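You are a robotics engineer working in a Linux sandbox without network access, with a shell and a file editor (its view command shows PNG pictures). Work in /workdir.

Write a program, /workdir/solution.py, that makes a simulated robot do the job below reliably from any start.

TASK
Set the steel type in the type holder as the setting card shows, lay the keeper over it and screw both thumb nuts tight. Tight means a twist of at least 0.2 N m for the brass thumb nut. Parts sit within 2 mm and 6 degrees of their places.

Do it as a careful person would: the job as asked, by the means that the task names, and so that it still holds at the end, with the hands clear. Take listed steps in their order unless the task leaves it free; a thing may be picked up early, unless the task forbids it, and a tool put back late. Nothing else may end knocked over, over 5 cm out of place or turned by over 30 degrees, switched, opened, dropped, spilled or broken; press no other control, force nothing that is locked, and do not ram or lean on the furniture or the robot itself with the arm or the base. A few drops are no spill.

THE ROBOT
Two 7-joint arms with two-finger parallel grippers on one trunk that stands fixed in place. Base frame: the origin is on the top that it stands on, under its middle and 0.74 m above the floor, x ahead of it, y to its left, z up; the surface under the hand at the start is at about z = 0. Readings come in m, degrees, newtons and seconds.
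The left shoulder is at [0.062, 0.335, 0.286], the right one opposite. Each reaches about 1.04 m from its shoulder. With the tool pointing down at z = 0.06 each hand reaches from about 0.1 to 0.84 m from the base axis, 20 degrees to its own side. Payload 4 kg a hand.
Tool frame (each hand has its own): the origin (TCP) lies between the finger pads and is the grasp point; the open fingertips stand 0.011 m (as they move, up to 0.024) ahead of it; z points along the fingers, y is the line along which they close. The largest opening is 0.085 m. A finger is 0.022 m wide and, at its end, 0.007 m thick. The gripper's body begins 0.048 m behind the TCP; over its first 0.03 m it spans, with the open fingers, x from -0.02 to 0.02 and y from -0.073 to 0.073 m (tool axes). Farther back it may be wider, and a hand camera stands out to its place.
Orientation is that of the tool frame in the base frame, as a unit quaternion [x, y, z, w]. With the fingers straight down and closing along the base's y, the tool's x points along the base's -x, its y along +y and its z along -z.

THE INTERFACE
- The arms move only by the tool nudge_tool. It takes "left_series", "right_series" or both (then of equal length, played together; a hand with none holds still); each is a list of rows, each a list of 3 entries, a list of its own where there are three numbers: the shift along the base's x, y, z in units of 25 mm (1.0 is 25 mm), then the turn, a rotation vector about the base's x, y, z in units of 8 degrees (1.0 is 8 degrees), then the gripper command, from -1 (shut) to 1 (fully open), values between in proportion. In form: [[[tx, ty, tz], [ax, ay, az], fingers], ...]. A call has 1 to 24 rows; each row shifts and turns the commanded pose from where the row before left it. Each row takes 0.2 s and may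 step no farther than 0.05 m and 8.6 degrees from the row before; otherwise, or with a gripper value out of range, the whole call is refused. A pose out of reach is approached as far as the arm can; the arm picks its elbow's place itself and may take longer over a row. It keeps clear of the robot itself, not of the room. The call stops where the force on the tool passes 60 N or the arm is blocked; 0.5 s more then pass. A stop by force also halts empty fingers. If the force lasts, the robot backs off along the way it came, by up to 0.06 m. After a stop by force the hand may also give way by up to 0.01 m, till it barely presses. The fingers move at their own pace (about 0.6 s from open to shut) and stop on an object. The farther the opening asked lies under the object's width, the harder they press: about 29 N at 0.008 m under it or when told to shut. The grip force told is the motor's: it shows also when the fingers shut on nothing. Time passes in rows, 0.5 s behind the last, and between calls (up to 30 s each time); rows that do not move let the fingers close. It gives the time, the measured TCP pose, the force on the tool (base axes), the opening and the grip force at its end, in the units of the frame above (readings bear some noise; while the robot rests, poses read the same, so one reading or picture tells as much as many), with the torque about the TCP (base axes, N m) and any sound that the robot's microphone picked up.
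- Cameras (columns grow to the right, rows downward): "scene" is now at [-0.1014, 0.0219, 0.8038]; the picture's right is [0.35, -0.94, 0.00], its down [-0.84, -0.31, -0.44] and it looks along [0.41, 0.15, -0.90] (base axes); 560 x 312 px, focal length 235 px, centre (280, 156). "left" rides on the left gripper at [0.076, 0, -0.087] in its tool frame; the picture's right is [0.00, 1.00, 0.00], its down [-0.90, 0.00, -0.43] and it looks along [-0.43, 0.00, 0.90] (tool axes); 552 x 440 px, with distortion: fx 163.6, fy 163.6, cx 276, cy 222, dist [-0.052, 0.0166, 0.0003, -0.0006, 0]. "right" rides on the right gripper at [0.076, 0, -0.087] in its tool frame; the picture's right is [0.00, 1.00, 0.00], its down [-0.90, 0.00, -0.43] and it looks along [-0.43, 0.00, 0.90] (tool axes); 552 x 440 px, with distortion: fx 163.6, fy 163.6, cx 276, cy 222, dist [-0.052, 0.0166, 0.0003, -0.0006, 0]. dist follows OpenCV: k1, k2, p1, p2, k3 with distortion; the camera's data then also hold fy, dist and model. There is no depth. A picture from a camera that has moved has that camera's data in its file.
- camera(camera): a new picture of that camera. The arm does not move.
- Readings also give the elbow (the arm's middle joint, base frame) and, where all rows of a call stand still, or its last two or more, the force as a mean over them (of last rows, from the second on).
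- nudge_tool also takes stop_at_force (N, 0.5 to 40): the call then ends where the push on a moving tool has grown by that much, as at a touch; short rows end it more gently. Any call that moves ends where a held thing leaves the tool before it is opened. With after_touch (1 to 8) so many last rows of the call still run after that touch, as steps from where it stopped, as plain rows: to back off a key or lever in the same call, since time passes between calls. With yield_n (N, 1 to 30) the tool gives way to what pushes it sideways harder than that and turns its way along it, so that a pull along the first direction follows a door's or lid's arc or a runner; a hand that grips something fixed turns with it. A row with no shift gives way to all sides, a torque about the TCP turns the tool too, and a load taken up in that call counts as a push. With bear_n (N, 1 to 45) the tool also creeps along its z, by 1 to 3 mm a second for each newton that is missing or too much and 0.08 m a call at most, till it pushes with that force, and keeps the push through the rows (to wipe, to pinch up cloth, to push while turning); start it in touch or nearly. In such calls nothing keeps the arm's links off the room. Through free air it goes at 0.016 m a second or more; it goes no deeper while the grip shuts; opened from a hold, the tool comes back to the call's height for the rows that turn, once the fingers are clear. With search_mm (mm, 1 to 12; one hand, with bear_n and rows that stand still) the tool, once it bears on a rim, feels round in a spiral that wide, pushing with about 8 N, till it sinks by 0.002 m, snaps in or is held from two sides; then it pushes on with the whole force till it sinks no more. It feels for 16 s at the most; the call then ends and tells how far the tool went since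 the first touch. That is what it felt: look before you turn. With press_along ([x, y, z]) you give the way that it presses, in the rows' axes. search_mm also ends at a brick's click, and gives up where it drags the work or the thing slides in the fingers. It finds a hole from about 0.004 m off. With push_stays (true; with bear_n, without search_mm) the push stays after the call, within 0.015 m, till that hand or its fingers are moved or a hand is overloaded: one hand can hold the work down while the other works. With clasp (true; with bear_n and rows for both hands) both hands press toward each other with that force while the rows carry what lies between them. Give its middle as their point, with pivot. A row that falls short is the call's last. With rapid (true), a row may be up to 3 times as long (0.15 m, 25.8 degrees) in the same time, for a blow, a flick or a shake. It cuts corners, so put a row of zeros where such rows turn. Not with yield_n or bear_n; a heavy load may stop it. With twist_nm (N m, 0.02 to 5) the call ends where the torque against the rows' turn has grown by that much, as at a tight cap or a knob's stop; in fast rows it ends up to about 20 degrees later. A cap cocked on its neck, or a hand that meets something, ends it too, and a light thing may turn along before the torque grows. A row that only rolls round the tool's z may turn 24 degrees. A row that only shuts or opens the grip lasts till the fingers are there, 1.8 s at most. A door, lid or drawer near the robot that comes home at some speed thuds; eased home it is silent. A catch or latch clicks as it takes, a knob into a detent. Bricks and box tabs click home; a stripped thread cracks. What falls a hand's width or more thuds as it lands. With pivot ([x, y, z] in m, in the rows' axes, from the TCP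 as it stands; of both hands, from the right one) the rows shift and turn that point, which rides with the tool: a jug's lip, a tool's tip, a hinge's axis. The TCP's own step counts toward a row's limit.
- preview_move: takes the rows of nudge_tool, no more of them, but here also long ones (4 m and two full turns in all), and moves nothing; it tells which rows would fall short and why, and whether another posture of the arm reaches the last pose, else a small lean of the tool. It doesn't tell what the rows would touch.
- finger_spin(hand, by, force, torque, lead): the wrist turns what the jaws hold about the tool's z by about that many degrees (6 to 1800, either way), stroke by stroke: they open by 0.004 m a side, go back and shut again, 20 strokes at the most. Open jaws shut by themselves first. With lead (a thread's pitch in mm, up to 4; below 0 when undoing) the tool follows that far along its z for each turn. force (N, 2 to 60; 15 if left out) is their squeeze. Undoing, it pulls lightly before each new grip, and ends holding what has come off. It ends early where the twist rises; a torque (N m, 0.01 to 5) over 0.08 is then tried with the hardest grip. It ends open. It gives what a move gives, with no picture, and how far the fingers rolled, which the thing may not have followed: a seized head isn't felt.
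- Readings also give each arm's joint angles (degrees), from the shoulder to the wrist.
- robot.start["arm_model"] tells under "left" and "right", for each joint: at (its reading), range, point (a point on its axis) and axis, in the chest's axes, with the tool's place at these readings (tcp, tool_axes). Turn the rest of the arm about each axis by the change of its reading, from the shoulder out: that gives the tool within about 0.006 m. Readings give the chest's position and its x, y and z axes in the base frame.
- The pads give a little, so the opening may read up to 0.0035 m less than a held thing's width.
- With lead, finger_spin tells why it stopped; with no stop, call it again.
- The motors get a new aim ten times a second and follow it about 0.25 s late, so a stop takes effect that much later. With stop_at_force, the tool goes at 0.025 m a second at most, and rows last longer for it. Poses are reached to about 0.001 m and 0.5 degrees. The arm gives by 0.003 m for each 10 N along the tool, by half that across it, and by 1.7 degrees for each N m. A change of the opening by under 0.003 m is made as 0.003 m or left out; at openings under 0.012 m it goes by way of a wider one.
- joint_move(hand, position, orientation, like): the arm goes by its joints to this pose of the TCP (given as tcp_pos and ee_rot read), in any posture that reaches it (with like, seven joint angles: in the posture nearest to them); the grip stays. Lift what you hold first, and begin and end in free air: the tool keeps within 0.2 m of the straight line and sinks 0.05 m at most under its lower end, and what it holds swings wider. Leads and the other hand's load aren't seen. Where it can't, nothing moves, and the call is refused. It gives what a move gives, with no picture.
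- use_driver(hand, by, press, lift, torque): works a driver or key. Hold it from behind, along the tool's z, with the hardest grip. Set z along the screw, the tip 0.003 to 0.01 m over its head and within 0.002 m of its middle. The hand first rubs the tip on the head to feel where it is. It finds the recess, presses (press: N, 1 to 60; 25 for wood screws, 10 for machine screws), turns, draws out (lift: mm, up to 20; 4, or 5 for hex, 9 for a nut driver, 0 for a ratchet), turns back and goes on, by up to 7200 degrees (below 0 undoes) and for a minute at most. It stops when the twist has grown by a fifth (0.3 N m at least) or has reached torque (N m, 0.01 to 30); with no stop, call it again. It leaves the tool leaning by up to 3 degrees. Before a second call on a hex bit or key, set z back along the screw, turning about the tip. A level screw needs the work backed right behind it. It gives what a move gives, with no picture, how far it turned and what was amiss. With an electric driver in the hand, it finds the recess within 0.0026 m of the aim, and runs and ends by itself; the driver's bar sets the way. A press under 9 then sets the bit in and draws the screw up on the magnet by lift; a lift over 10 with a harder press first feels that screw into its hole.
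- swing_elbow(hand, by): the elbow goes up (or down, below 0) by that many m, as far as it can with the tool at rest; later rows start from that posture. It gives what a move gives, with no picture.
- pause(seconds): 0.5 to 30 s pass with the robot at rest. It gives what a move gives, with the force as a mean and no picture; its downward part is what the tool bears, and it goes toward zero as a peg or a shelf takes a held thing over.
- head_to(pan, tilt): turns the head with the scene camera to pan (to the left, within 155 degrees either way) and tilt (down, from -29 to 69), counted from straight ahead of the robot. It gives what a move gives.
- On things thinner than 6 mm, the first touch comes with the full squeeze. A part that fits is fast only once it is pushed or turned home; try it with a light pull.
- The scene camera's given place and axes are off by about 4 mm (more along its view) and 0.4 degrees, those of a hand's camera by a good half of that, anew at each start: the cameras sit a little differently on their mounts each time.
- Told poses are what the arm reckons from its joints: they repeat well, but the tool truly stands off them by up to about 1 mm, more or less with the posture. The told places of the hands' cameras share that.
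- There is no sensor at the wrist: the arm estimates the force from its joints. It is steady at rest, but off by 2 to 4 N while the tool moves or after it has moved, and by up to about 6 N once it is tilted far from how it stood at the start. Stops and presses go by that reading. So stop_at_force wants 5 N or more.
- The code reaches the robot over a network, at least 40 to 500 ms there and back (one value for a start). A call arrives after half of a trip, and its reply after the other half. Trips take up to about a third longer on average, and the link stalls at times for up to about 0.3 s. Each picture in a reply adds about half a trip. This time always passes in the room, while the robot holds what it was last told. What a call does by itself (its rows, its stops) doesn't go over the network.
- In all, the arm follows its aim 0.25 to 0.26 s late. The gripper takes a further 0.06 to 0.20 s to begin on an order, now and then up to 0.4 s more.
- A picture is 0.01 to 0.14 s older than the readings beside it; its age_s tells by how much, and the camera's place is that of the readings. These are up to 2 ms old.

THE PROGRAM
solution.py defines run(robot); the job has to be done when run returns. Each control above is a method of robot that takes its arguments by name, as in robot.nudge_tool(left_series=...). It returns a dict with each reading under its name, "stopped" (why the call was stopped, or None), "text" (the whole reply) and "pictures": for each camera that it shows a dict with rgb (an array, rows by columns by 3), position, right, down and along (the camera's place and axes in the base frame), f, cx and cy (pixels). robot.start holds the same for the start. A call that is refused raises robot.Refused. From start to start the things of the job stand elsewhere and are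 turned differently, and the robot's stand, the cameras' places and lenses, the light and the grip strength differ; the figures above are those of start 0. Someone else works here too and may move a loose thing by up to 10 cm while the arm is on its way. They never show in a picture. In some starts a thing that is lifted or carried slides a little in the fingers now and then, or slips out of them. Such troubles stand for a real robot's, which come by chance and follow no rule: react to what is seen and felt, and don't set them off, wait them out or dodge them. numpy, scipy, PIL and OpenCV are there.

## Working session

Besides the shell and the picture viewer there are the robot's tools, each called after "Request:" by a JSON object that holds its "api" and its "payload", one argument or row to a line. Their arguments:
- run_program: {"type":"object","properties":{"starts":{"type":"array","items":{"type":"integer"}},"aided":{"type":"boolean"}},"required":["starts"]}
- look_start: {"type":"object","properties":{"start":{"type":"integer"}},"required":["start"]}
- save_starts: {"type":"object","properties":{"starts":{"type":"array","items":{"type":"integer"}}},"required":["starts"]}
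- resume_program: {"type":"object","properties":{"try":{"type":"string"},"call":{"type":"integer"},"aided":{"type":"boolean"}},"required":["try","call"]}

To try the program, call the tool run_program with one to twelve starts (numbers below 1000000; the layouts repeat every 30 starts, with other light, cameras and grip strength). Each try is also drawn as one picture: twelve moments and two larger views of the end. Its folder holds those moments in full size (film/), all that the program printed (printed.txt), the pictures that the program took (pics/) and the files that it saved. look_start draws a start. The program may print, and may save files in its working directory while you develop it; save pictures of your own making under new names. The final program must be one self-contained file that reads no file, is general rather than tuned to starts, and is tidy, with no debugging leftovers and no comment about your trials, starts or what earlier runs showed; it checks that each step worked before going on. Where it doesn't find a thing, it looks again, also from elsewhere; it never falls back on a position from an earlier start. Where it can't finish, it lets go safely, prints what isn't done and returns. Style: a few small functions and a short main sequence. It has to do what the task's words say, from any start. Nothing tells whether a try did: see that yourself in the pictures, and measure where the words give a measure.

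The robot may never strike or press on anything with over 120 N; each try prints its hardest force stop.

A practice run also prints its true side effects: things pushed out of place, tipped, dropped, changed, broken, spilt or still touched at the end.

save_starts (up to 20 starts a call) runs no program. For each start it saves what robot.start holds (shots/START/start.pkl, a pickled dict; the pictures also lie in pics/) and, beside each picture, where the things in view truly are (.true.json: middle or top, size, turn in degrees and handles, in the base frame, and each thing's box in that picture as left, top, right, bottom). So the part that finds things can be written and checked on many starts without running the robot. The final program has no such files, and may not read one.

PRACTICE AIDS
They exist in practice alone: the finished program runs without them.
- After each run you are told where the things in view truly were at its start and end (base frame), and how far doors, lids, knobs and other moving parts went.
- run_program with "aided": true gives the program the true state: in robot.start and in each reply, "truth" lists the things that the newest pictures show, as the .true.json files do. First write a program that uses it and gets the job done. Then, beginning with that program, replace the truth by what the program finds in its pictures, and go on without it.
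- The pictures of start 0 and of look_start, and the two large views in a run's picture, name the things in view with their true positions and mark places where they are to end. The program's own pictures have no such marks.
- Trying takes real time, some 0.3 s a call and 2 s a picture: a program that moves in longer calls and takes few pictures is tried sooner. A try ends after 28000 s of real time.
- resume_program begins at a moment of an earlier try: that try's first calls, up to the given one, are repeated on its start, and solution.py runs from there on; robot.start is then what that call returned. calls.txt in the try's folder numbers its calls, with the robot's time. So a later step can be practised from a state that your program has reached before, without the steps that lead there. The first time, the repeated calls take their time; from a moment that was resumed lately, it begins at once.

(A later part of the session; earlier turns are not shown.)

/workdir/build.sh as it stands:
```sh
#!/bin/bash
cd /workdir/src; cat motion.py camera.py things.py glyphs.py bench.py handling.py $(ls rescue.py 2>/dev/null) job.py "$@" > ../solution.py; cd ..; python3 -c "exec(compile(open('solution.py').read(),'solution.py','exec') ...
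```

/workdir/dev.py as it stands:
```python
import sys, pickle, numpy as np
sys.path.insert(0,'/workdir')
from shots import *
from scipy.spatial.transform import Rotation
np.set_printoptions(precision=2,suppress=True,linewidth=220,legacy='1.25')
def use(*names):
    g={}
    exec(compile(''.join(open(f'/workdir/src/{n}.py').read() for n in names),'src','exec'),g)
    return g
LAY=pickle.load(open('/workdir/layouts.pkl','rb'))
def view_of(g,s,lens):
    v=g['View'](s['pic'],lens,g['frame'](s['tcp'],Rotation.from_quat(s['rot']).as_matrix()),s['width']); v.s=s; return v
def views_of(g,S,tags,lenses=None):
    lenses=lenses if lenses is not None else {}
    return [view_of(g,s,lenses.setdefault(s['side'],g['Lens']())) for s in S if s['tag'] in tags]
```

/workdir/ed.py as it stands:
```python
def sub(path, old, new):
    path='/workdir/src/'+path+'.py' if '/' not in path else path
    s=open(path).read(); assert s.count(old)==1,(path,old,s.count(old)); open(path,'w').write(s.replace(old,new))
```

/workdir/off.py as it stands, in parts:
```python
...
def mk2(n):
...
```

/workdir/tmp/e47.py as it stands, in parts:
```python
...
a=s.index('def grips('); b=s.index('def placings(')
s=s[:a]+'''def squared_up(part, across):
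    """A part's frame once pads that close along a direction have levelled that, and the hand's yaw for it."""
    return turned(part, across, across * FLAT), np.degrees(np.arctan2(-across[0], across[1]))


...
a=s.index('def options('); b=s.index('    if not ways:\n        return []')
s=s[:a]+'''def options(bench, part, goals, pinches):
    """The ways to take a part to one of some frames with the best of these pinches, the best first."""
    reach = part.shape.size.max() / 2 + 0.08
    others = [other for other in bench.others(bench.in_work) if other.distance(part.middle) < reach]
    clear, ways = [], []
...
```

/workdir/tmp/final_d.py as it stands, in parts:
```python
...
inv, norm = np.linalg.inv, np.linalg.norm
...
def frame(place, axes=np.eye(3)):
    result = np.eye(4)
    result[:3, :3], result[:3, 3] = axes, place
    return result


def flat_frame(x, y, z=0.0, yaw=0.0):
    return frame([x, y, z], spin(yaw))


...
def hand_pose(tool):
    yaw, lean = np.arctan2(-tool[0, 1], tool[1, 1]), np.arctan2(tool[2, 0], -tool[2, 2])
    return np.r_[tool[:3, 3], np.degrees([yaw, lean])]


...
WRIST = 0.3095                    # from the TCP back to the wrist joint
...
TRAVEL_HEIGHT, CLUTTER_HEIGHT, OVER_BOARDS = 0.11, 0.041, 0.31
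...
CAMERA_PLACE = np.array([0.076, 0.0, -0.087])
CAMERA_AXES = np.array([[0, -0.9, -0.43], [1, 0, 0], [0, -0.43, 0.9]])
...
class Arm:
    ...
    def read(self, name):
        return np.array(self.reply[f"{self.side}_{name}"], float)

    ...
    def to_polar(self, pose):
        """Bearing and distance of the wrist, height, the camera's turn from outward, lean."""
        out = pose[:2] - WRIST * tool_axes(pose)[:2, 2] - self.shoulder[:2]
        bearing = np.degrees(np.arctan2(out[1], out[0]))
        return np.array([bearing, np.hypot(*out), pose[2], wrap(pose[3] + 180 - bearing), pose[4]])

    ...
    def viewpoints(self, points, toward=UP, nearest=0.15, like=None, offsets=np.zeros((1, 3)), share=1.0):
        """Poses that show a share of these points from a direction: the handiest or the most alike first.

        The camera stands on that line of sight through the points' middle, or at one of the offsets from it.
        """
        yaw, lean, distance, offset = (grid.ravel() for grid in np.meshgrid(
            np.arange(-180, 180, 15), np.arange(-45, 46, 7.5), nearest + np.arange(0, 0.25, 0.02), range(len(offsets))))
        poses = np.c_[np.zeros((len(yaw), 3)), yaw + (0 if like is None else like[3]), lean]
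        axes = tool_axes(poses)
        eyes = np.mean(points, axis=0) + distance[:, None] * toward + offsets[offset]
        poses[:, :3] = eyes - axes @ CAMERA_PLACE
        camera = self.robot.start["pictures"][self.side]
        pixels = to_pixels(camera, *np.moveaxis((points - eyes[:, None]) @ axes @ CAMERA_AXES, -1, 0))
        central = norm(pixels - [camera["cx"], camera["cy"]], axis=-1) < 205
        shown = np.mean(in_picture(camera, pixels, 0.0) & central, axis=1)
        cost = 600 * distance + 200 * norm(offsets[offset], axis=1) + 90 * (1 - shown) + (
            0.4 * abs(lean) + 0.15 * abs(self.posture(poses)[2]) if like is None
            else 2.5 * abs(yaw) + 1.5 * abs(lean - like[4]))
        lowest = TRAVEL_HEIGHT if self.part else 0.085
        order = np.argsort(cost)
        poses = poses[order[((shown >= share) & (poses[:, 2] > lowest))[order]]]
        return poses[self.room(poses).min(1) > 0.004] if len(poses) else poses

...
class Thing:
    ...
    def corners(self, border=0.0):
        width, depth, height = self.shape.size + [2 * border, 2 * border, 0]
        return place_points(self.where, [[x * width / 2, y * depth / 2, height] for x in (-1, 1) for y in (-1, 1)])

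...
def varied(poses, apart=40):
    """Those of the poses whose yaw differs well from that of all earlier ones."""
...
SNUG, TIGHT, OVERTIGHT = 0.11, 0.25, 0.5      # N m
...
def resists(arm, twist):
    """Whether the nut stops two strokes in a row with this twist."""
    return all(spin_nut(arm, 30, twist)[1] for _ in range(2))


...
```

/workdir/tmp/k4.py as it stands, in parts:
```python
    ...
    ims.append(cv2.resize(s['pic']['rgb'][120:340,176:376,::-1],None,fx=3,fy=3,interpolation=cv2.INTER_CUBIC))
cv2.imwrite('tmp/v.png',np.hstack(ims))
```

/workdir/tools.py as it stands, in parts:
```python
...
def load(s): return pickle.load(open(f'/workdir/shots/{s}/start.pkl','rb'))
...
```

View /workdir/runs/071_start429/film.png

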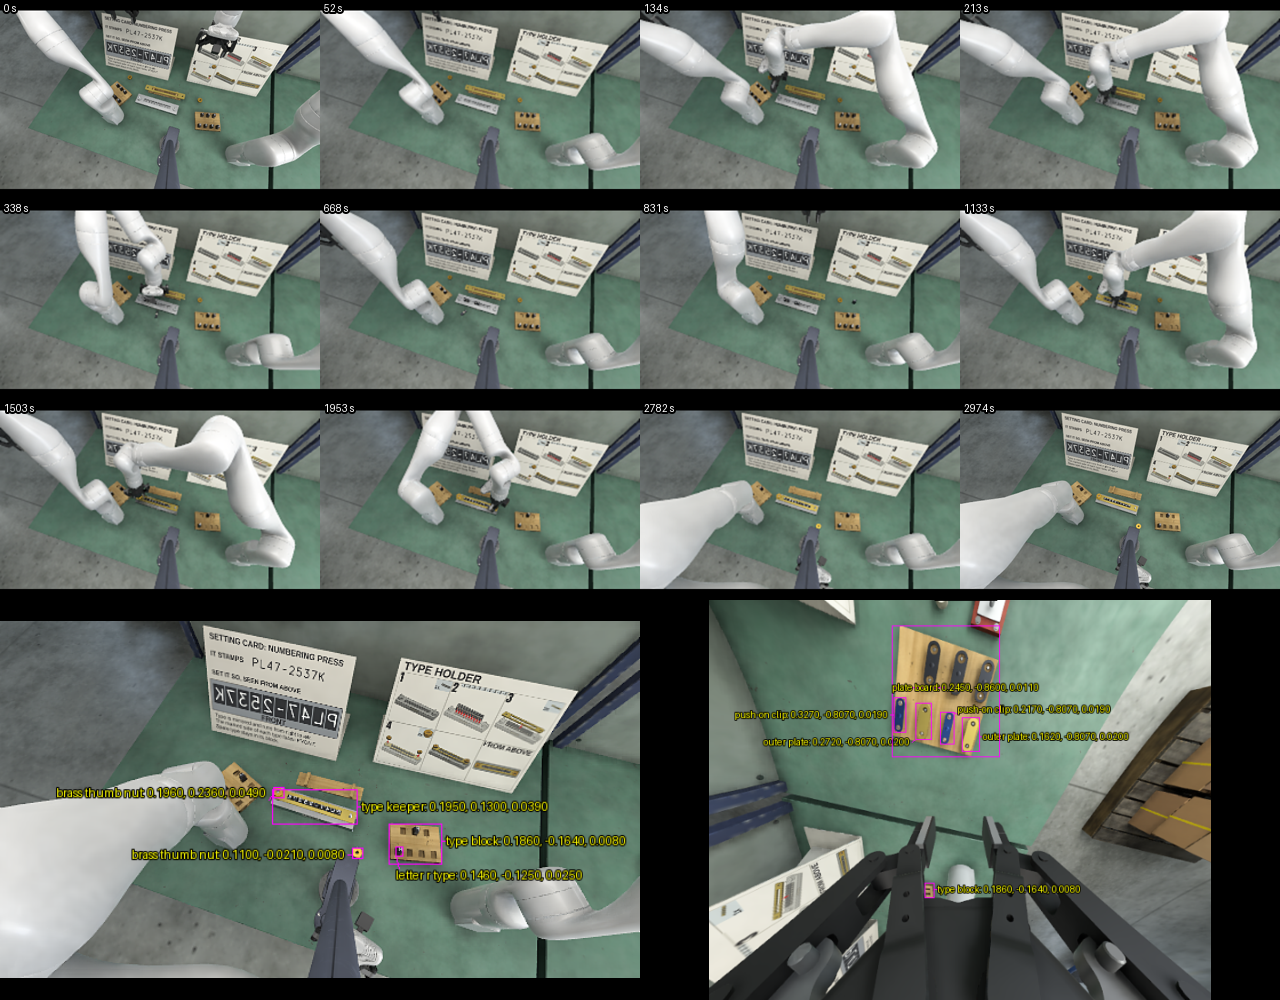

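```bash
cd /workdir && cat > tmp/bear.py <<'EOF'
from off import *
import glob, json
b,_=mk2(429%30); arms={a.side:a for a in b.arms}
rows=[]
for j in glob.glob('runs/0[67]*_start*/pics/*.json'):
    side=j.split('_')[-1][:-5]
    if side not in arms: continue
    d=json.load(open(j))
    C=np.array([d[k] for k in('right','down','along')]).T
    R=C@np.linalg.inv(CAMERA_AXES); R=Rotation.from_matrix(R).as_matrix()
    T=frame(np.array(d['position'])-R@CAMERA_PLACE,R)
    p=hand_pose(T); a=arms[side]; q=a.to_polar(p)
    rows.append((q[0]*a.sign,q[1],q[2],q[3],q[4],p[0],p[1]*a.sign,j))
A=np.array([r[:7] for r in rows]); print(len(A))
print(np.percentile(A[:,0],[0,.01,.1,1,5,50,95,99,99.9,100]))
print(np.percentile(A[:,5],[0,.01,.1,1,5,50,95,99,99.9,100]))
for i in np.argsort(A[:,0])[:25]: print(A[i].round(3),rows[i][7])
print()
for i in np.argsort(-A[:,0])[:10]: print(A[i].round(3),rows[i][7])
print()
for i in np.argsort(A[:,5])[:15]: print(A[i].round(3),rows[i][7])
EOF
./py tmp/bear.py
```

```text
5204
[-156.6  -152.3  -117.19  -87.21  -82.06  -65.72   16.14   41.72   89.77  154.42]
[-0.13 -0.12 -0.05  0.08  0.12  0.24  0.36  0.45  0.51  0.54]
[-156.6     0.27    0.09  126.56   22.01   -0.08    0.17] runs/064_start345/pics/239_left.json
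[-148.33    0.27    0.09 -118.72   22.47   -0.07    0.13] runs/064_start183/pics/304_right.json
[-128.69    0.44    0.1   113.57   22.48   -0.1    -0.05] runs/071_start429/pics/1048_left.json
[-120.27    0.23    0.1   134.88    7.58   -0.07    0.17] runs/070_start414/pics/436_right.json
[-119.29    0.24    0.12  -30.91  -37.47    0.1     0.21] runs/071_start429/pics/534_left.json
[-117.39    0.25    0.11   32.69  -36.95    0.11    0.2 ] runs/070_start414/pics/432_right.json
[-116.41    0.25    0.09   18.8   -29.97    0.06    0.22] runs/064_start183/pics/131_right.json
[-114.2     0.24    0.1   140.81   15.     -0.06    0.19] runs/067_start183/pics/218_right.json
[-113.54    0.25    0.09  -66.2   -37.34    0.15    0.1 ] runs/070_start414/pics/498_left.json
[-112.15    0.26    0.12  -37.81  -44.79    0.15    0.2 ] runs/069_start409/pics/332_left.json
[-112.05    0.24    0.09  142.59    0.11   -0.03    0.11] runs/064_start183/pics/279_right.json
[-110.58    0.26    0.12  -23.95  -30.12    0.08    0.2 ] runs/070_start414/pics/493_left.json
[-108.33    0.23    0.12  -27.28  -30.11    0.1     0.22] runs/071_start428/pics/428_left.json
[-105.89    0.23    0.1   133.7    -0.18   -0.      0.11] runs/067_start333/pics/350_right.json
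[-104.84    0.23    0.09 -134.82    0.02   -0.      0.1 ] runs/064_start183/pics/116_right.json
[-104.06    0.23    0.09  119.12   -0.01    0.      0.11] runs/071_start429/pics/1043_left.json
[-102.97    0.25    0.12 -132.49   22.67    0.11    0.15] runs/064_start333/pics/044_right.json
[-102.84    0.24    0.12 -132.54   22.35    0.11    0.15] runs/071_start423/pics/047_right.json
[-102.67    0.24    0.12 -132.22   22.31    0.11    0.15] runs/067_start333/pics/044_right.json
[-102.18    0.24    0.12 -131.96   22.72    0.11    0.15] runs/064_start183/pics/044_right.json
[-102.01    0.24    0.12 -131.87   22.56    0.11    0.15] runs/067_start183/pics/044_right.json
[-100.44    0.23    0.09  139.48    7.68   -0.      0.14] runs/067_start183/pics/551_right.json
[-99.62   0.24   0.11  49.94 -14.83   0.09   0.14] runs/064_start183/pics/298_right.json
[-99.39   0.24   0.08  80.71 -29.94   0.17   0.09] runs/064_start183/pics/343_right.json
[-96.45   0.24   0.09 128.6    0.3    0.03   0.1 ] runs/064_start183/pics/856_right.json

[154.42   0.27   0.19 130.36  37.5   -0.13   0.26] runs/069_start401/pics/785_left.json
[119.82   0.26   0.11 -30.65 -45.24   0.12   0.44] runs/068_start313/pics/1236_right.json
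[106.05   0.25   0.1  -13.31 -22.68   0.05   0.47] runs/064_start313/pics/570_right.json
[100.47   0.33   0.09 -19.41 -37.51   0.1    0.49] runs/064_start313/pics/574_right.json
[  92.32    0.26    0.11 -122.26   22.92    0.15    0.53] runs/069_start401/pics/355_left.json
[ 89.92   0.26   0.08 -44.53 -12.18   0.11   0.54] runs/064_start313/pics/580_right.json
[89.2   0.47  0.28 90.82  0.01  0.07  0.8 ] runs/069_start411/pics/000_left.json
[ 73.15   0.23   0.09 -87.93   7.74   0.17   0.54] runs/067_start341/pics/122_left.json
[ 73.01   0.27   0.1   62.32 -44.96   0.29   0.43] runs/069_start401/pics/389_left.json
[ 72.81   0.23   0.09 -87.46   7.6    0.17   0.54] runs/069_start401/pics/123_left.json

[154.42   0.27   0.19 130.36  37.5   -0.13   0.26] runs/069_start401/pics/785_left.json
[-128.69    0.44    0.1   113.57   22.48   -0.1    -0.05] runs/071_start429/pics/1048_left.json
[-156.6     0.27    0.09  126.56   22.01   -0.08    0.17] runs/064_start345/pics/239_left.json
[-148.33    0.27    0.09 -118.72   22.47   -0.07    0.13] runs/064_start183/pics/304_right.json
[-120.27    0.23    0.1   134.88    7.58   -0.07    0.17] runs/070_start414/pics/436_right.json
[-114.2     0.24    0.1   140.81   15.     -0.06    0.19] runs/067_start183/pics/218_right.json
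[-112.05    0.24    0.09  142.59    0.11   -0.03    0.11] runs/064_start183/pics/279_right.json
[-105.89    0.23    0.1   133.7    -0.18   -0.      0.11] runs/067_start333/pics/350_right.json
[-100.44    0.23    0.09  139.48    7.68   -0.      0.14] runs/067_start183/pics/551_right.json
[-104.84    0.23    0.09 -134.82    0.02   -0.      0.1 ] runs/064_start183/pics/116_right.json
[-86.35   0.44   0.09 131.14 -22.48   0.    -0.2 ] runs/067_start183/pics/204_left.json
[-104.06    0.23    0.09  119.12   -0.01    0.      0.11] runs/071_start429/pics/1043_left.json
[ -55.72    0.25    0.16 -108.99   37.76    0.02    0.07] runs/064_start183/pics/268_left.json
[-86.46   0.37   0.09 -48.74  15.17   0.03  -0.1 ] runs/068_start313/pics/1159_left.json
[-75.78   0.48   0.09 -90.92 -30.11   0.03  -0.17] runs/071_start429/pics/514_right.json
```

```bash
cd /workdir && ls -t tmp/*.py | head -30; cat > solution.py <<'EOF'
def run(robot):
    print(robot.start["text"])
    for torque in (0.25, 0.11, 0.11, 0.11, 0.11, 0.11, 0.11, 0.25, 0.2, 0.2, 0.15, 0.15, 0.11, 0.11):
        r = robot.finger_spin(hand="left", by=30, force=15, torque=torque, lead=0.01)
        print(torque, r["stopped"], r["fingers rolled"], r["left_ft_torque"], r["left_ft_force"], r["left_tcp_pos"], r["left_width"], r["clock"])
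    print(r["text"])
EOF
```

```text
tmp/bear.py
tmp/final_d.py
tmp/cards.py
tmp/e95.py
tmp/cards2.py
tmp/e94.py
tmp/r351.py
tmp/e93.py
tmp/r414.py
tmp/final_c.py
tmp/lines.py
tmp/mc3.py
tmp/mc2.py
tmp/mc.py
tmp/e92.py
tmp/e91.py
tmp/r405.py
tmp/final_b.py
tmp/e90.py
tmp/e5.py
tmp/b5.py
tmp/e4.py
tmp/b4.py
tmp/b3.py
tmp/v313.py
tmp/e3.py
tmp/e2.py
tmp/probe_head.py
tmp/w1.py
tmp/e1.py
```

Request:
{"api": "resume_program", "payload": {
  "try": "071_start429",
  "call": 926
}}

```text
start 429: the program ran to its end; ended at 2485 s after 14 calls; force stops 0; side effects: none; picture: runs/072_start429/film.png
truly, at the start (base frame, m): figure seven type middle [0.185, 0.429, 0.025], turned -115.0 degrees; dash type middle [0.158, 0.371, 0.025], turned -115.0 degrees; letter k type middle [0.145, 0.342, 0.025], turned -115.0 degrees; figure two type middle [0.233, 0.389, 0.025], turned -115.0 degrees; letter p type middle [0.206, 0.331, 0.025], turned -115.0 degrees; figure three type middle [0.153, -0.156, 0.025], turned -77.0 degrees; figure five type middle [0.161, -0.187, 0.025], turned -77.0 degrees; letter l type middle [0.168, -0.218, 0.025], turned -77.0 degrees; figure seven type middle [0.208, -0.127, 0.025], turned -77.0 degrees; figure four type middle [0.223, -0.189, 0.025], turned -77.0 degrees; type keeper middle [0.282, 0.11, 0.02], turned -88.0 degrees; brass thumb nut middle [0.315, 0.349, 0.008], turned -56.0 degrees; brass thumb nut middle [0.298, -0.099, 0.008], turned -110.0 degrees; setting card middle [0.461, 0.331, 0.133], turned -88.0 degrees; type holder leaflet middle [0.512, -0.198, 0.133], turned -87.0 degrees; letter f type middle [0.215, -0.158, 0.025], turned -77.0 degrees
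truly, at the end (base frame, m): figure seven type middle [0.195, 0.106, 0.027], turned -91.0 degrees; dash type middle [0.195, 0.122, 0.027], turned -91.0 degrees; letter k type middle [0.196, 0.202, 0.027], turned -91.0 degrees; figure two type middle [0.195, 0.138, 0.027], turned -91.0 degrees; letter p type middle [0.194, 0.058, 0.027], turned -91.0 degrees; figure three type middle [0.196, 0.17, 0.027], turned -91.0 degrees; figure seven type middle [0.196, 0.186, 0.027], turned -91.0 degrees; figure four type middle [0.195, 0.09, 0.027], turned -91.0 degrees; type keeper middle [0.195, 0.13, 0.039], turned -91.0 degrees; brass thumb nut middle [0.194, 0.024, 0.049], turned -131.0 degrees; brass thumb nut middle [0.196, 0.236, 0.049], turned -21.0 degrees; type holder middle [0.195, 0.13, 0.027], turned -91.0 degrees; keeper rest middle [0.282, 0.11, 0.009], turned -88.0 degrees; letter r type middle [0.146, -0.125, 0.025], turned -77.0 degrees; letter f type middle [0.215, -0.158, 0.025], turned -77.0 degrees; type block middle [0.186, -0.164, 0.008], turned -77.0 degrees
[1.9, -1.5, 0.1] [0.1939, 0.0229, 0.0704] 0.042 2343.6
0.11 the twist at the wrist rose to the torque asked for 11.0 [-0.13, 0.42, 0.15] [2.7, -0.8, -0.5] [0.1935, 0.0228, 0.0709] 0.0415 2354.9
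0.11 the twist at the wrist rose to the torque asked for 0.0 [-0.1, 0.64, 0.17] [3.6, -2.0, -0.4] [0.1944, 0.0232, 0.0705] 0.0415 2372.5
0.11 the twist at the wrist rose to the torque asked for 0.0 [-0.06, 0.29, 0.13] [1.8, -1.2, -0.8] [0.1946, 0.023, 0.0703] 0.0415 2384.0
0.11 the twist at the wrist rose to the torque asked for 0.0 [-0.2, 0.12, 0.22] [1.1, -0.1, -0.1] [0.1949, 0.0227, 0.0702] 0.0415 2395.6
0.11 the twist at the wrist rose to the torque asked for 1.0 [-0.29, 0.35, 0.18] [2.2, -0.7, 0.6] [0.195, 0.0226, 0.0699] 0.0415 2407.3
0.25 None 30.0 [0.07, 0.24, 0.08] [1.9, -1.9, -1.3] [0.1951, 0.0227, 0.0703] 0.042 2413.2
0.2 the twist at the wrist rose to the torque asked for 2.0 [0.06, 0.6, -0.04] [2.5, -1.4, 0.5] [0.1937, 0.0228, 0.0705] 0.042 2424.8
0.2 the twist at the wrist rose to the torque asked for 1.0 [-0.13, 0.22, 0.18] [0.5, -0.8, -0.4] [0.1941, 0.0235, 0.0703] 0.0415 2436.9
0.15 the twist at the wrist rose to the torque asked for 2.0 [-0.08, 0.32, 0.04] [1.9, 0.1, 0.5] [0.1941, 0.024, 0.0703] 0.0415 2455.0
0.15 None 30.0 [-0.05, 0.27, -0.03] [1.2, -1.1, 0.9] [0.1941, 0.0239, 0.0703] 0.042 2461.4
0.11 the twist at the wrist rose to the torque asked for 0.0 [0.0, 0.27, -0.02] [2.3, -0.9, 0.1] [0.1942, 0.0232, 0.0702] 0.042 2473.1
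0.11 the twist at the wrist rose to the torque asked for 1.0 [0.1, 0.48, 0.13] [2.6, -1.9, 0.2] [0.1942, 0.023, 0.0703] 0.0415 2484.8
clock: 2484.8
left_tcp_pos: [0.1942, 0.023, 0.0703]
left_ee_rot: [0.673, 0.74, -0.003, 0.003]
left_ft_force: [2.6, -1.9, 0.2]
left_mean force: [2.74, -2.11, 0.27]
left_ft_torque: [0.1, 0.48, 0.13]
left_width: 0.0415
left_finger_force: 0.1
left_joint angles: [23.1, 46.8, -65.0, 124.8, 60.1, 49.6, 137.8]
left_elbow: [0.3419, 0.219, 0.5782]
right_tcp_pos: [0.1684, -0.736, 0.3106]
right_ee_rot: [0.792, -0.61, -0.001, -0.002]
right_ft_force: [-0.5, 0.8, 0.7]
right_mean force: [-0.49, 0.77, 0.69]
right_ft_torque: [0.02, -0.06, -0.12]
right_width: 0.0415
right_finger_force: 0.1
right_joint angles: [-57.6, 16.2, 23.9, 87.8, -6.7, 77.6, 6.9]
right_elbow: [0.119, -0.434, 0.6889]
chest position: [0.0001, 0.0001, 0.286]
chest axes: [[1.0, 0.0, 0.0], [0.0, 1.0, 0.0], [0.0, 0.0, 1.0]]
head pan, tilt: [18.3, 66.2]
fingers rolled: 1.0
strokes: 2
stopped: the twist at the wrist rose to the torque asked for
```

```bash
cd /workdir && cp tmp/final_d.py solution.py && grep -E "^0\.[0-9]+ " runs/072_start429/printed.txt; cat tmp/mc3.py; cat ed.py
```

```text
0.25 None 30.0 [0.16, 0.38, 0.01] [1.9, -1.6, -0.3] [0.1936, 0.0229, 0.0705] 0.0415 2330.9
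0.11 None 30.0 [0.05, 0.37, 0.0] [1.9, -1.5, 0.1] [0.1939, 0.0229, 0.0704] 0.042 2343.6
0.11 the twist at the wrist rose to the torque asked for 11.0 [-0.13, 0.42, 0.15] [2.7, -0.8, -0.5] [0.1935, 0.0228, 0.0709] 0.0415 2354.9
0.11 the twist at the wrist rose to the torque asked for 0.0 [-0.1, 0.64, 0.17] [3.6, -2.0, -0.4] [0.1944, 0.0232, 0.0705] 0.0415 2372.5
0.11 the twist at the wrist rose to the torque asked for 0.0 [-0.06, 0.29, 0.13] [1.8, -1.2, -0.8] [0.1946, 0.023, 0.0703] 0.0415 2384.0
0.11 the twist at the wrist rose to the torque asked for 0.0 [-0.2, 0.12, 0.22] [1.1, -0.1, -0.1] [0.1949, 0.0227, 0.0702] 0.0415 2395.6
0.11 the twist at the wrist rose to the torque asked for 1.0 [-0.29, 0.35, 0.18] [2.2, -0.7, 0.6] [0.195, 0.0226, 0.0699] 0.0415 2407.3
0.25 None 30.0 [0.07, 0.24, 0.08] [1.9, -1.9, -1.3] [0.1951, 0.0227, 0.0703] 0.042 2413.2
0.2 the twist at the wrist rose to the torque asked for 2.0 [0.06, 0.6, -0.04] [2.5, -1.4, 0.5] [0.1937, 0.0228, 0.0705] 0.042 2424.8
0.2 the twist at the wrist rose to the torque asked for 1.0 [-0.13, 0.22, 0.18] [0.5, -0.8, -0.4] [0.1941, 0.0235, 0.0703] 0.0415 2436.9
0.15 the twist at the wrist rose to the torque asked for 2.0 [-0.08, 0.32, 0.04] [1.9, 0.1, 0.5] [0.1941, 0.024, 0.0703] 0.0415 2455.0
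0.15 None 30.0 [-0.05, 0.27, -0.03] [1.2, -1.1, 0.9] [0.1941, 0.0239, 0.0703] 0.042 2461.4
0.11 the twist at the wrist rose to the torque asked for 0.0 [0.0, 0.27, -0.02] [2.3, -0.9, 0.1] [0.1942, 0.0232, 0.0702] 0.042 2473.1
0.11 the twist at the wrist rose to the torque asked for 1.0 [0.1, 0.48, 0.13] [2.6, -1.9, 0.2] [0.1942, 0.023, 0.0703] 0.0415 2484.8
exec(open('tmp/mc.py').read().split("if __name__")[0].replace("for step in np.r_[np.full(60,.002),np.geomspace(.002,.0002,90)]:","for step in np.r_[np.full(int(rng.integers(14,30)),.0015),np.full(int(rng.integers(5,25)),.0003)]:"))
seed=int(sys.argv[1]); rng=np.random.default_rng(seed); out=[]; t0=time.time()
while time.time()-t0<float(sys.argv[2]):
    n,kind,k=int(rng.integers(30)),'T' if rng.random()<.85 else 'N',int(rng.integers(10))
    b,part,goals=scene(n,kind,k)
    xy=b.holder.place[:2]+rng.normal(size=2)*[.045,.1]
    if xy[0]<.11: continue
    part.where=drop(b,part,xy,rng)
    near=[o.shape.name for o in b.others(part) if o.distance(place_points(part.where,skin(part.shape)+part.shape.size*UP/2)).min()<.001]
    if not near or abs(part.where[2,:3]).max()>.985 or (part.lowest>.001 and len(near)<2): continue
    s=stage(b,part,goals); out.append((n,kind,k,part.where,s))
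    print(n,kind,k,'mid',part.middle,'rel',place_points(inv(b.holder.where),part.middle)[:2],'up',part.where[2,:3].round(2),near,'stage',s,flush=True)
pickle.dump(out,open(f'tmp/mc_{seed}.pkl','wb'))
def sub(path, old, new):
    path='/workdir/src/'+path+'.py' if '/' not in path else path
    s=open(path).read(); assert s.count(old)==1,(path,old,s.count(old)); open(path,'w').write(s.replace(old,new))
```

```bash
cd /workdir && cat > tmp/e96.py <<'EOF'
from ed import sub
sub('job', "    return resists(arm, SNUG)\n\n\ndef take_off", "    return any(resists(arm, SNUG) for _ in range(4))      # the reading is rough, so one stroke may miss the stop\n\n\ndef take_off")
sub('motion', "BACK_OF_BENCH = 0.61\n", "BACK_OF_BENCH, BEHIND_TRUNK = 0.61, -0.06\n")
sub('motion', """        lowest = TRAVEL_HEIGHT if self.part else 0.085
        order = np.argsort(cost)
        poses = poses[order[((shown >= share) & (poses[:, 2] > lowest))[order]]]
""", """        high_enough = poses[:, 2] > (TRAVEL_HEIGHT if self.part else 0.085)
        wrist_in_front = poses[:, 0] - WRIST * axes[:, 0, 2] > BEHIND_TRUNK
        order = np.argsort(cost)
        poses = poses[order[((shown >= share) & high_enough & wrist_in_front)[order]]]
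""")
EOF
./py tmp/e96.py && ./build.sh && diff solution.py tmp/final_d.py; awk 'length>120' solution.py; sed -n 140,200p runs/071_start426/calls.txt | awk '{printf "%s:%s:%s  ", $1,$2,substr($4,1,5)}'; echo; ls runs/071_start426/pics | grep png | sort -n | tr '\n' ' ' | cut -c1-1500
```

```text
1789 solution.py
116c116
< BACK_OF_BENCH, BEHIND_TRUNK = 0.61, -0.06
---
> BACK_OF_BENCH = 0.61
293,294c293
<         high_enough = poses[:, 2] > (TRAVEL_HEIGHT if self.part else 0.085)
<         wrist_in_front = poses[:, 0] - WRIST * axes[:, 0, 2] > BEHIND_TRUNK
---
>         lowest = TRAVEL_HEIGHT if self.part else 0.085
296c295
<         poses = poses[order[((shown >= share) & high_enough & wrist_in_front)[order]]]
---
>         poses = poses[order[((shown >= share) & (poses[:, 2] > lowest))[order]]]
1703c1702
<     return any(resists(arm, SNUG) for _ in range(4))      # the reading is rough, so one stroke may miss the stop
---
>     return resists(arm, SNUG)
140:229.3:pause  141:229.5:camer  142:230.5:nudge  143:231.6:nudge  144:232.6:nudge  145:233.7:nudge  146:235.0:nudge  147:236.3:nudge  148:236.5:previ  149:239.1:nudge  150:239.6:previ  151:241.5:nudge  152:242.7:pause  153:243.0:camer  154:243.2:previ  155:244.6:nudge  156:245.8:pause  157:246.1:camer  158:246.4:previ  159:248.7:nudge  160:250.0:nudge  161:251.1:nudge  162:252.2:nudge  163:253.1:nudge  164:254.7:nudge  165:256.0:nudge  166:263.5:nudge  167:264.9:nudge  168:266.3:nudge  169:267.5:pause  170:267.7:camer  171:269.5:pause  172:269.7:previ  173:273.2:nudge  174:274.4:pause  175:274.6:camer  176:275.9:nudge  177:276.1:previ  178:281.6:nudge  179:286.6:nudge  180:287.9:swing  181:288.3:previ  182:293.8:nudge  183:299.3:nudge  184:301.6:nudge  185:302.8:pause  186:303.0:camer  187:303.5:previ  188:306.6:nudge  189:307.8:pause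  190:308.0:camer  191:309.0:nudge  192:309.2:previ  193:313.1:nudge  194:314.3:pause  195:314.5:camer  196:314.9:previ  197:318.2:nudge  198:319.4:pause  199:319.6:camer  200:319.9:previ  
000_left.png 000_right.png 000_scene.png 021_left.png 036_right.png 043_right.png 048_right.png 054_right.png 058_right.png 063_right.png 069_right.png 077_right.png 083_right.png 088_right.png 097_right.png 111_right.png 115_right.png 126_right.png 139_left.png 143_left.png 148_left.png 153_left.png 157_left.png 163_left.png 169_left.png 183_left.png 187_left.png 201_left.png 207_left.png 220_right.png 224_right.png 229_right.png 234_right.png 238_right.png 242_right.png 248_right.png 261_right.png 265_right.png 277_right.png 283_right.png 299_right.png 303_right.png 314_right.png 321_right.png 335_right.png 339_right.png 349_right.png 355_right.png 367_right.png 371_right.png 385_right.png 391_right.png 404_right.png 408_right.png 418_right.png 429_left.png 442_left.png 446_left.png 459_left.png 465_left.png 478_left.png 482_left.png 493_left.png 500_left.png 513_left.png 517_left.png 529_left.png 534_left.png 538_left.png 550_right.png 562_right.png 566_right.png 579_right.png 584_right.png 594_right.png 606_right.png 611_right.png 657_right.png 663_right.png 675_right.png 679_right.png 
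```

View /workdir/runs/071_start426/film.png

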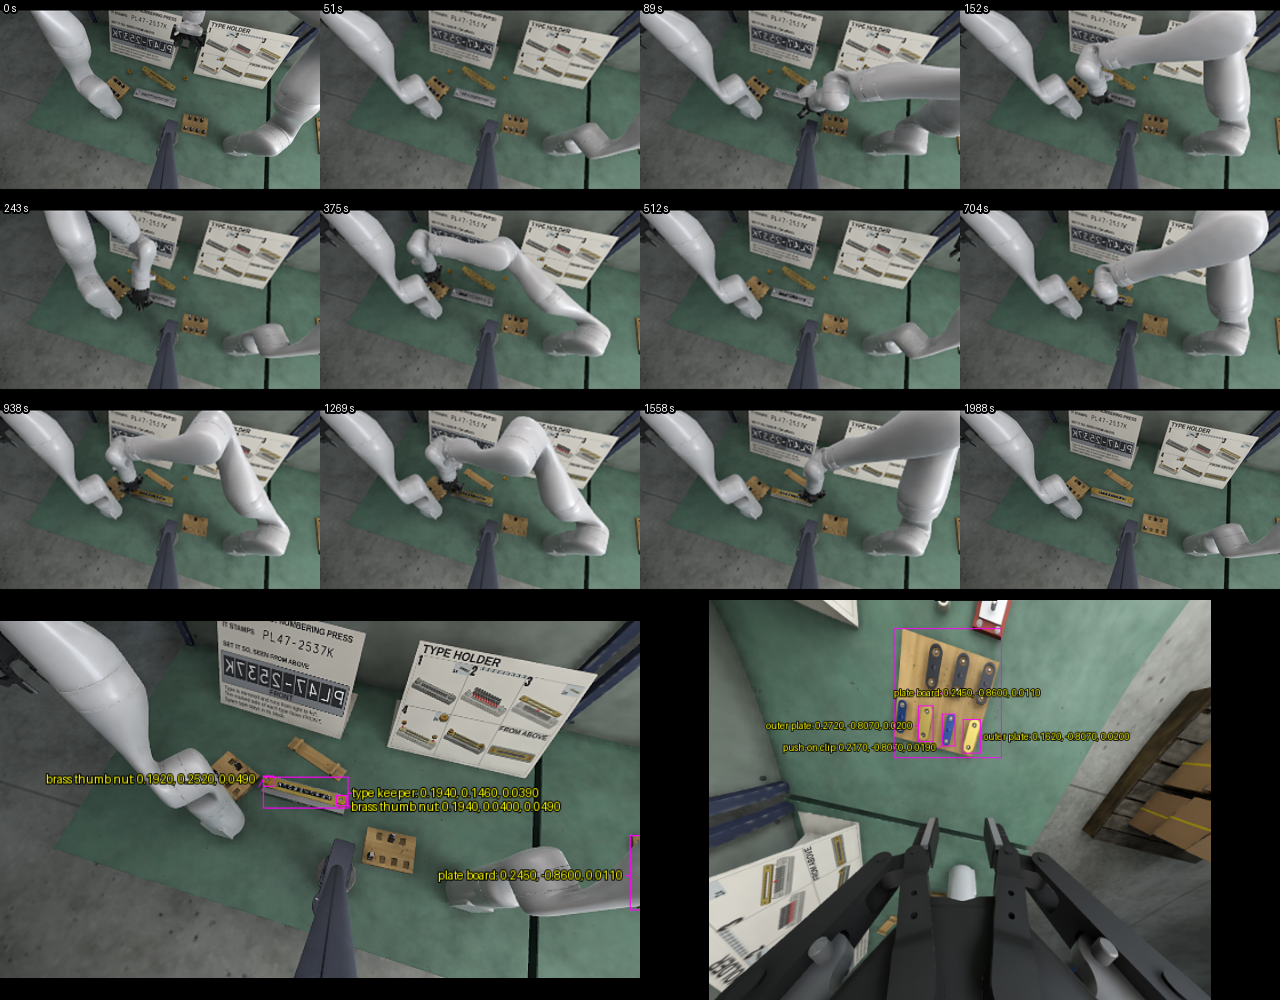

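```bash
cd /workdir && cat > tmp/v426.py <<'EOF'
import glob, json, numpy as np, cv2
g = {}; exec(open('solution.py').read(), g)
tiles=[]
for n in ('163_left','169_left','183_left','187_left','201_left','207_left','220_right','224_right'):
    j=f'runs/071_start426/pics/{n}.json'
    d = json.load(open(j)); im = cv2.imread(j[:-5] + '.png')
    cam = dict(cx=d['cx'], cy=d['cy'], f=d.get('f', d.get('fx')), fy=d['fy'], dist=d['dist'], rgb=im)
    T = g['frame'](d['position'], np.array([d[k] for k in ('right', 'down', 'along')]).T)
    P = g['place_points'](g['flat_frame'](.195, .13, .022, -90), g['lattice'](.32, .10, .0005))
    q = g['place_points'](np.linalg.inv(T), P); px = g['to_pixels'](cam, *np.moveaxis(q, -1, 0))
    t=cv2.remap(im, px.astype(np.float32), None, cv2.INTER_CUBIC); cv2.putText(t,n,(2,14),0,.5,(0,255,255))
    for x in (80,320,560): cv2.line(t,(x,0),(x,20),(0,0,255))
    tiles.append(t)
cv2.imwrite('tmp/v.png', np.vstack([np.hstack(tiles[i:i + 2]) for i in range(0, len(tiles), 2)]))
EOF
./py tmp/v426.py
```

```text
(no output)
```

View /workdir/tmp/v.png

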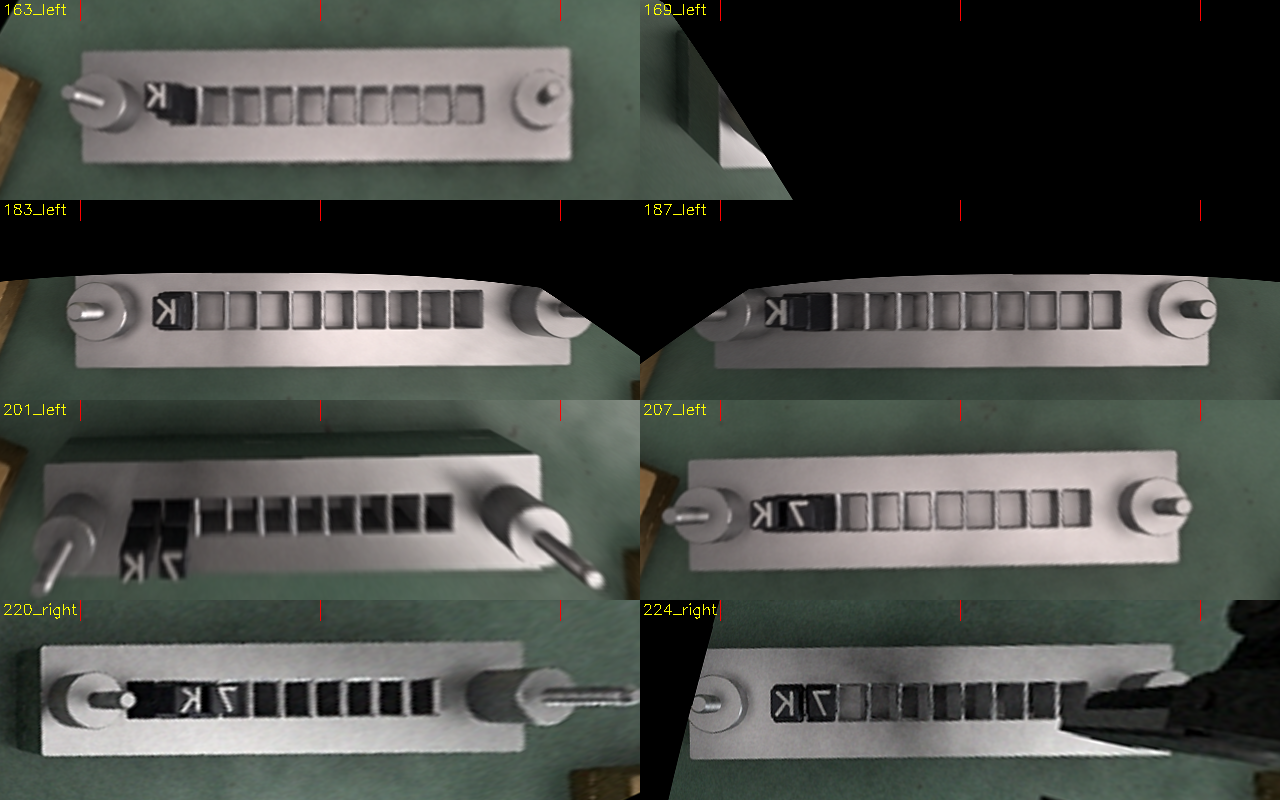

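```bash
cd /workdir && cp -r src src_v12 && cp solution.py tmp/final_e.py && cat > tmp/vp.py <<'EOF'
from off import *
for n in range(30):
    b,line=mk2(n)
    out=[]
    for t,border in [(b.holder,.01),(b.keeper,.01)]+[(k,.012) for k in b.blocks]+[(k,.01) for k in b.nuts]:
        out.append(sum(len(varied(a.viewpoints(t.corners(border)))) for a in b.arms))
    print(n,out,end=' | ')
EOF
./py tmp/vp.py
```

```text
0 [7, 11, 2, 10, 10, 14] | 1 [7, 11, 11, 3, 14, 10] | 2 [8, 12, 4, 10, 10, 14] | 3 [6, 7, 11, 2, 14, 10] | 4 [8, 12, 4, 9, 14, 14] | 5 [8, 12, 2, 9, 14, 14] | 6 [9, 10, 2, 7, 11, 14] | 7 [8, 11, 2, 9, 14, 14] | 8 [8, 12, 3, 9, 10, 14] | 9 [9, 11, 2, 9, 9, 14] | 10 [8, 11, 4, 9, 10, 14] | 11 [7, 10, 3, 11, 8, 14] | 12 [8, 13, 3, 9, 14, 14] | 13 [7, 11, 12, 5, 14, 10] | 14 [8, 12, 4, 8, 10, 14] | 15 [9, 11, 2, 9, 10, 14] | 16 [8, 11, 5, 10, 14, 14] | 17 [8, 10, 2, 9, 10, 14] | 18 [7, 10, 3, 11, 8, 14] | 19 [8, 13, 5, 10, 10, 14] | 20 [7, 12, 3, 13, 10, 14] | 21 [7, 9, 2, 11, 9, 14] | 22 [7, 13, 11, 4, 14, 10] | 23 [8, 11, 4, 8, 10, 14] | 24 [9, 10, 3, 10, 13, 14] | 25 [7, 11, 3, 11, 8, 14] | 26 [9, 9, 1, 9, 9, 14] | 27 [8, 12, 2, 10, 11, 14] | 28 [7, 13, 1, 12, 9, 14] | 29 [7, 11, 2, 10, 10, 14] | 
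```

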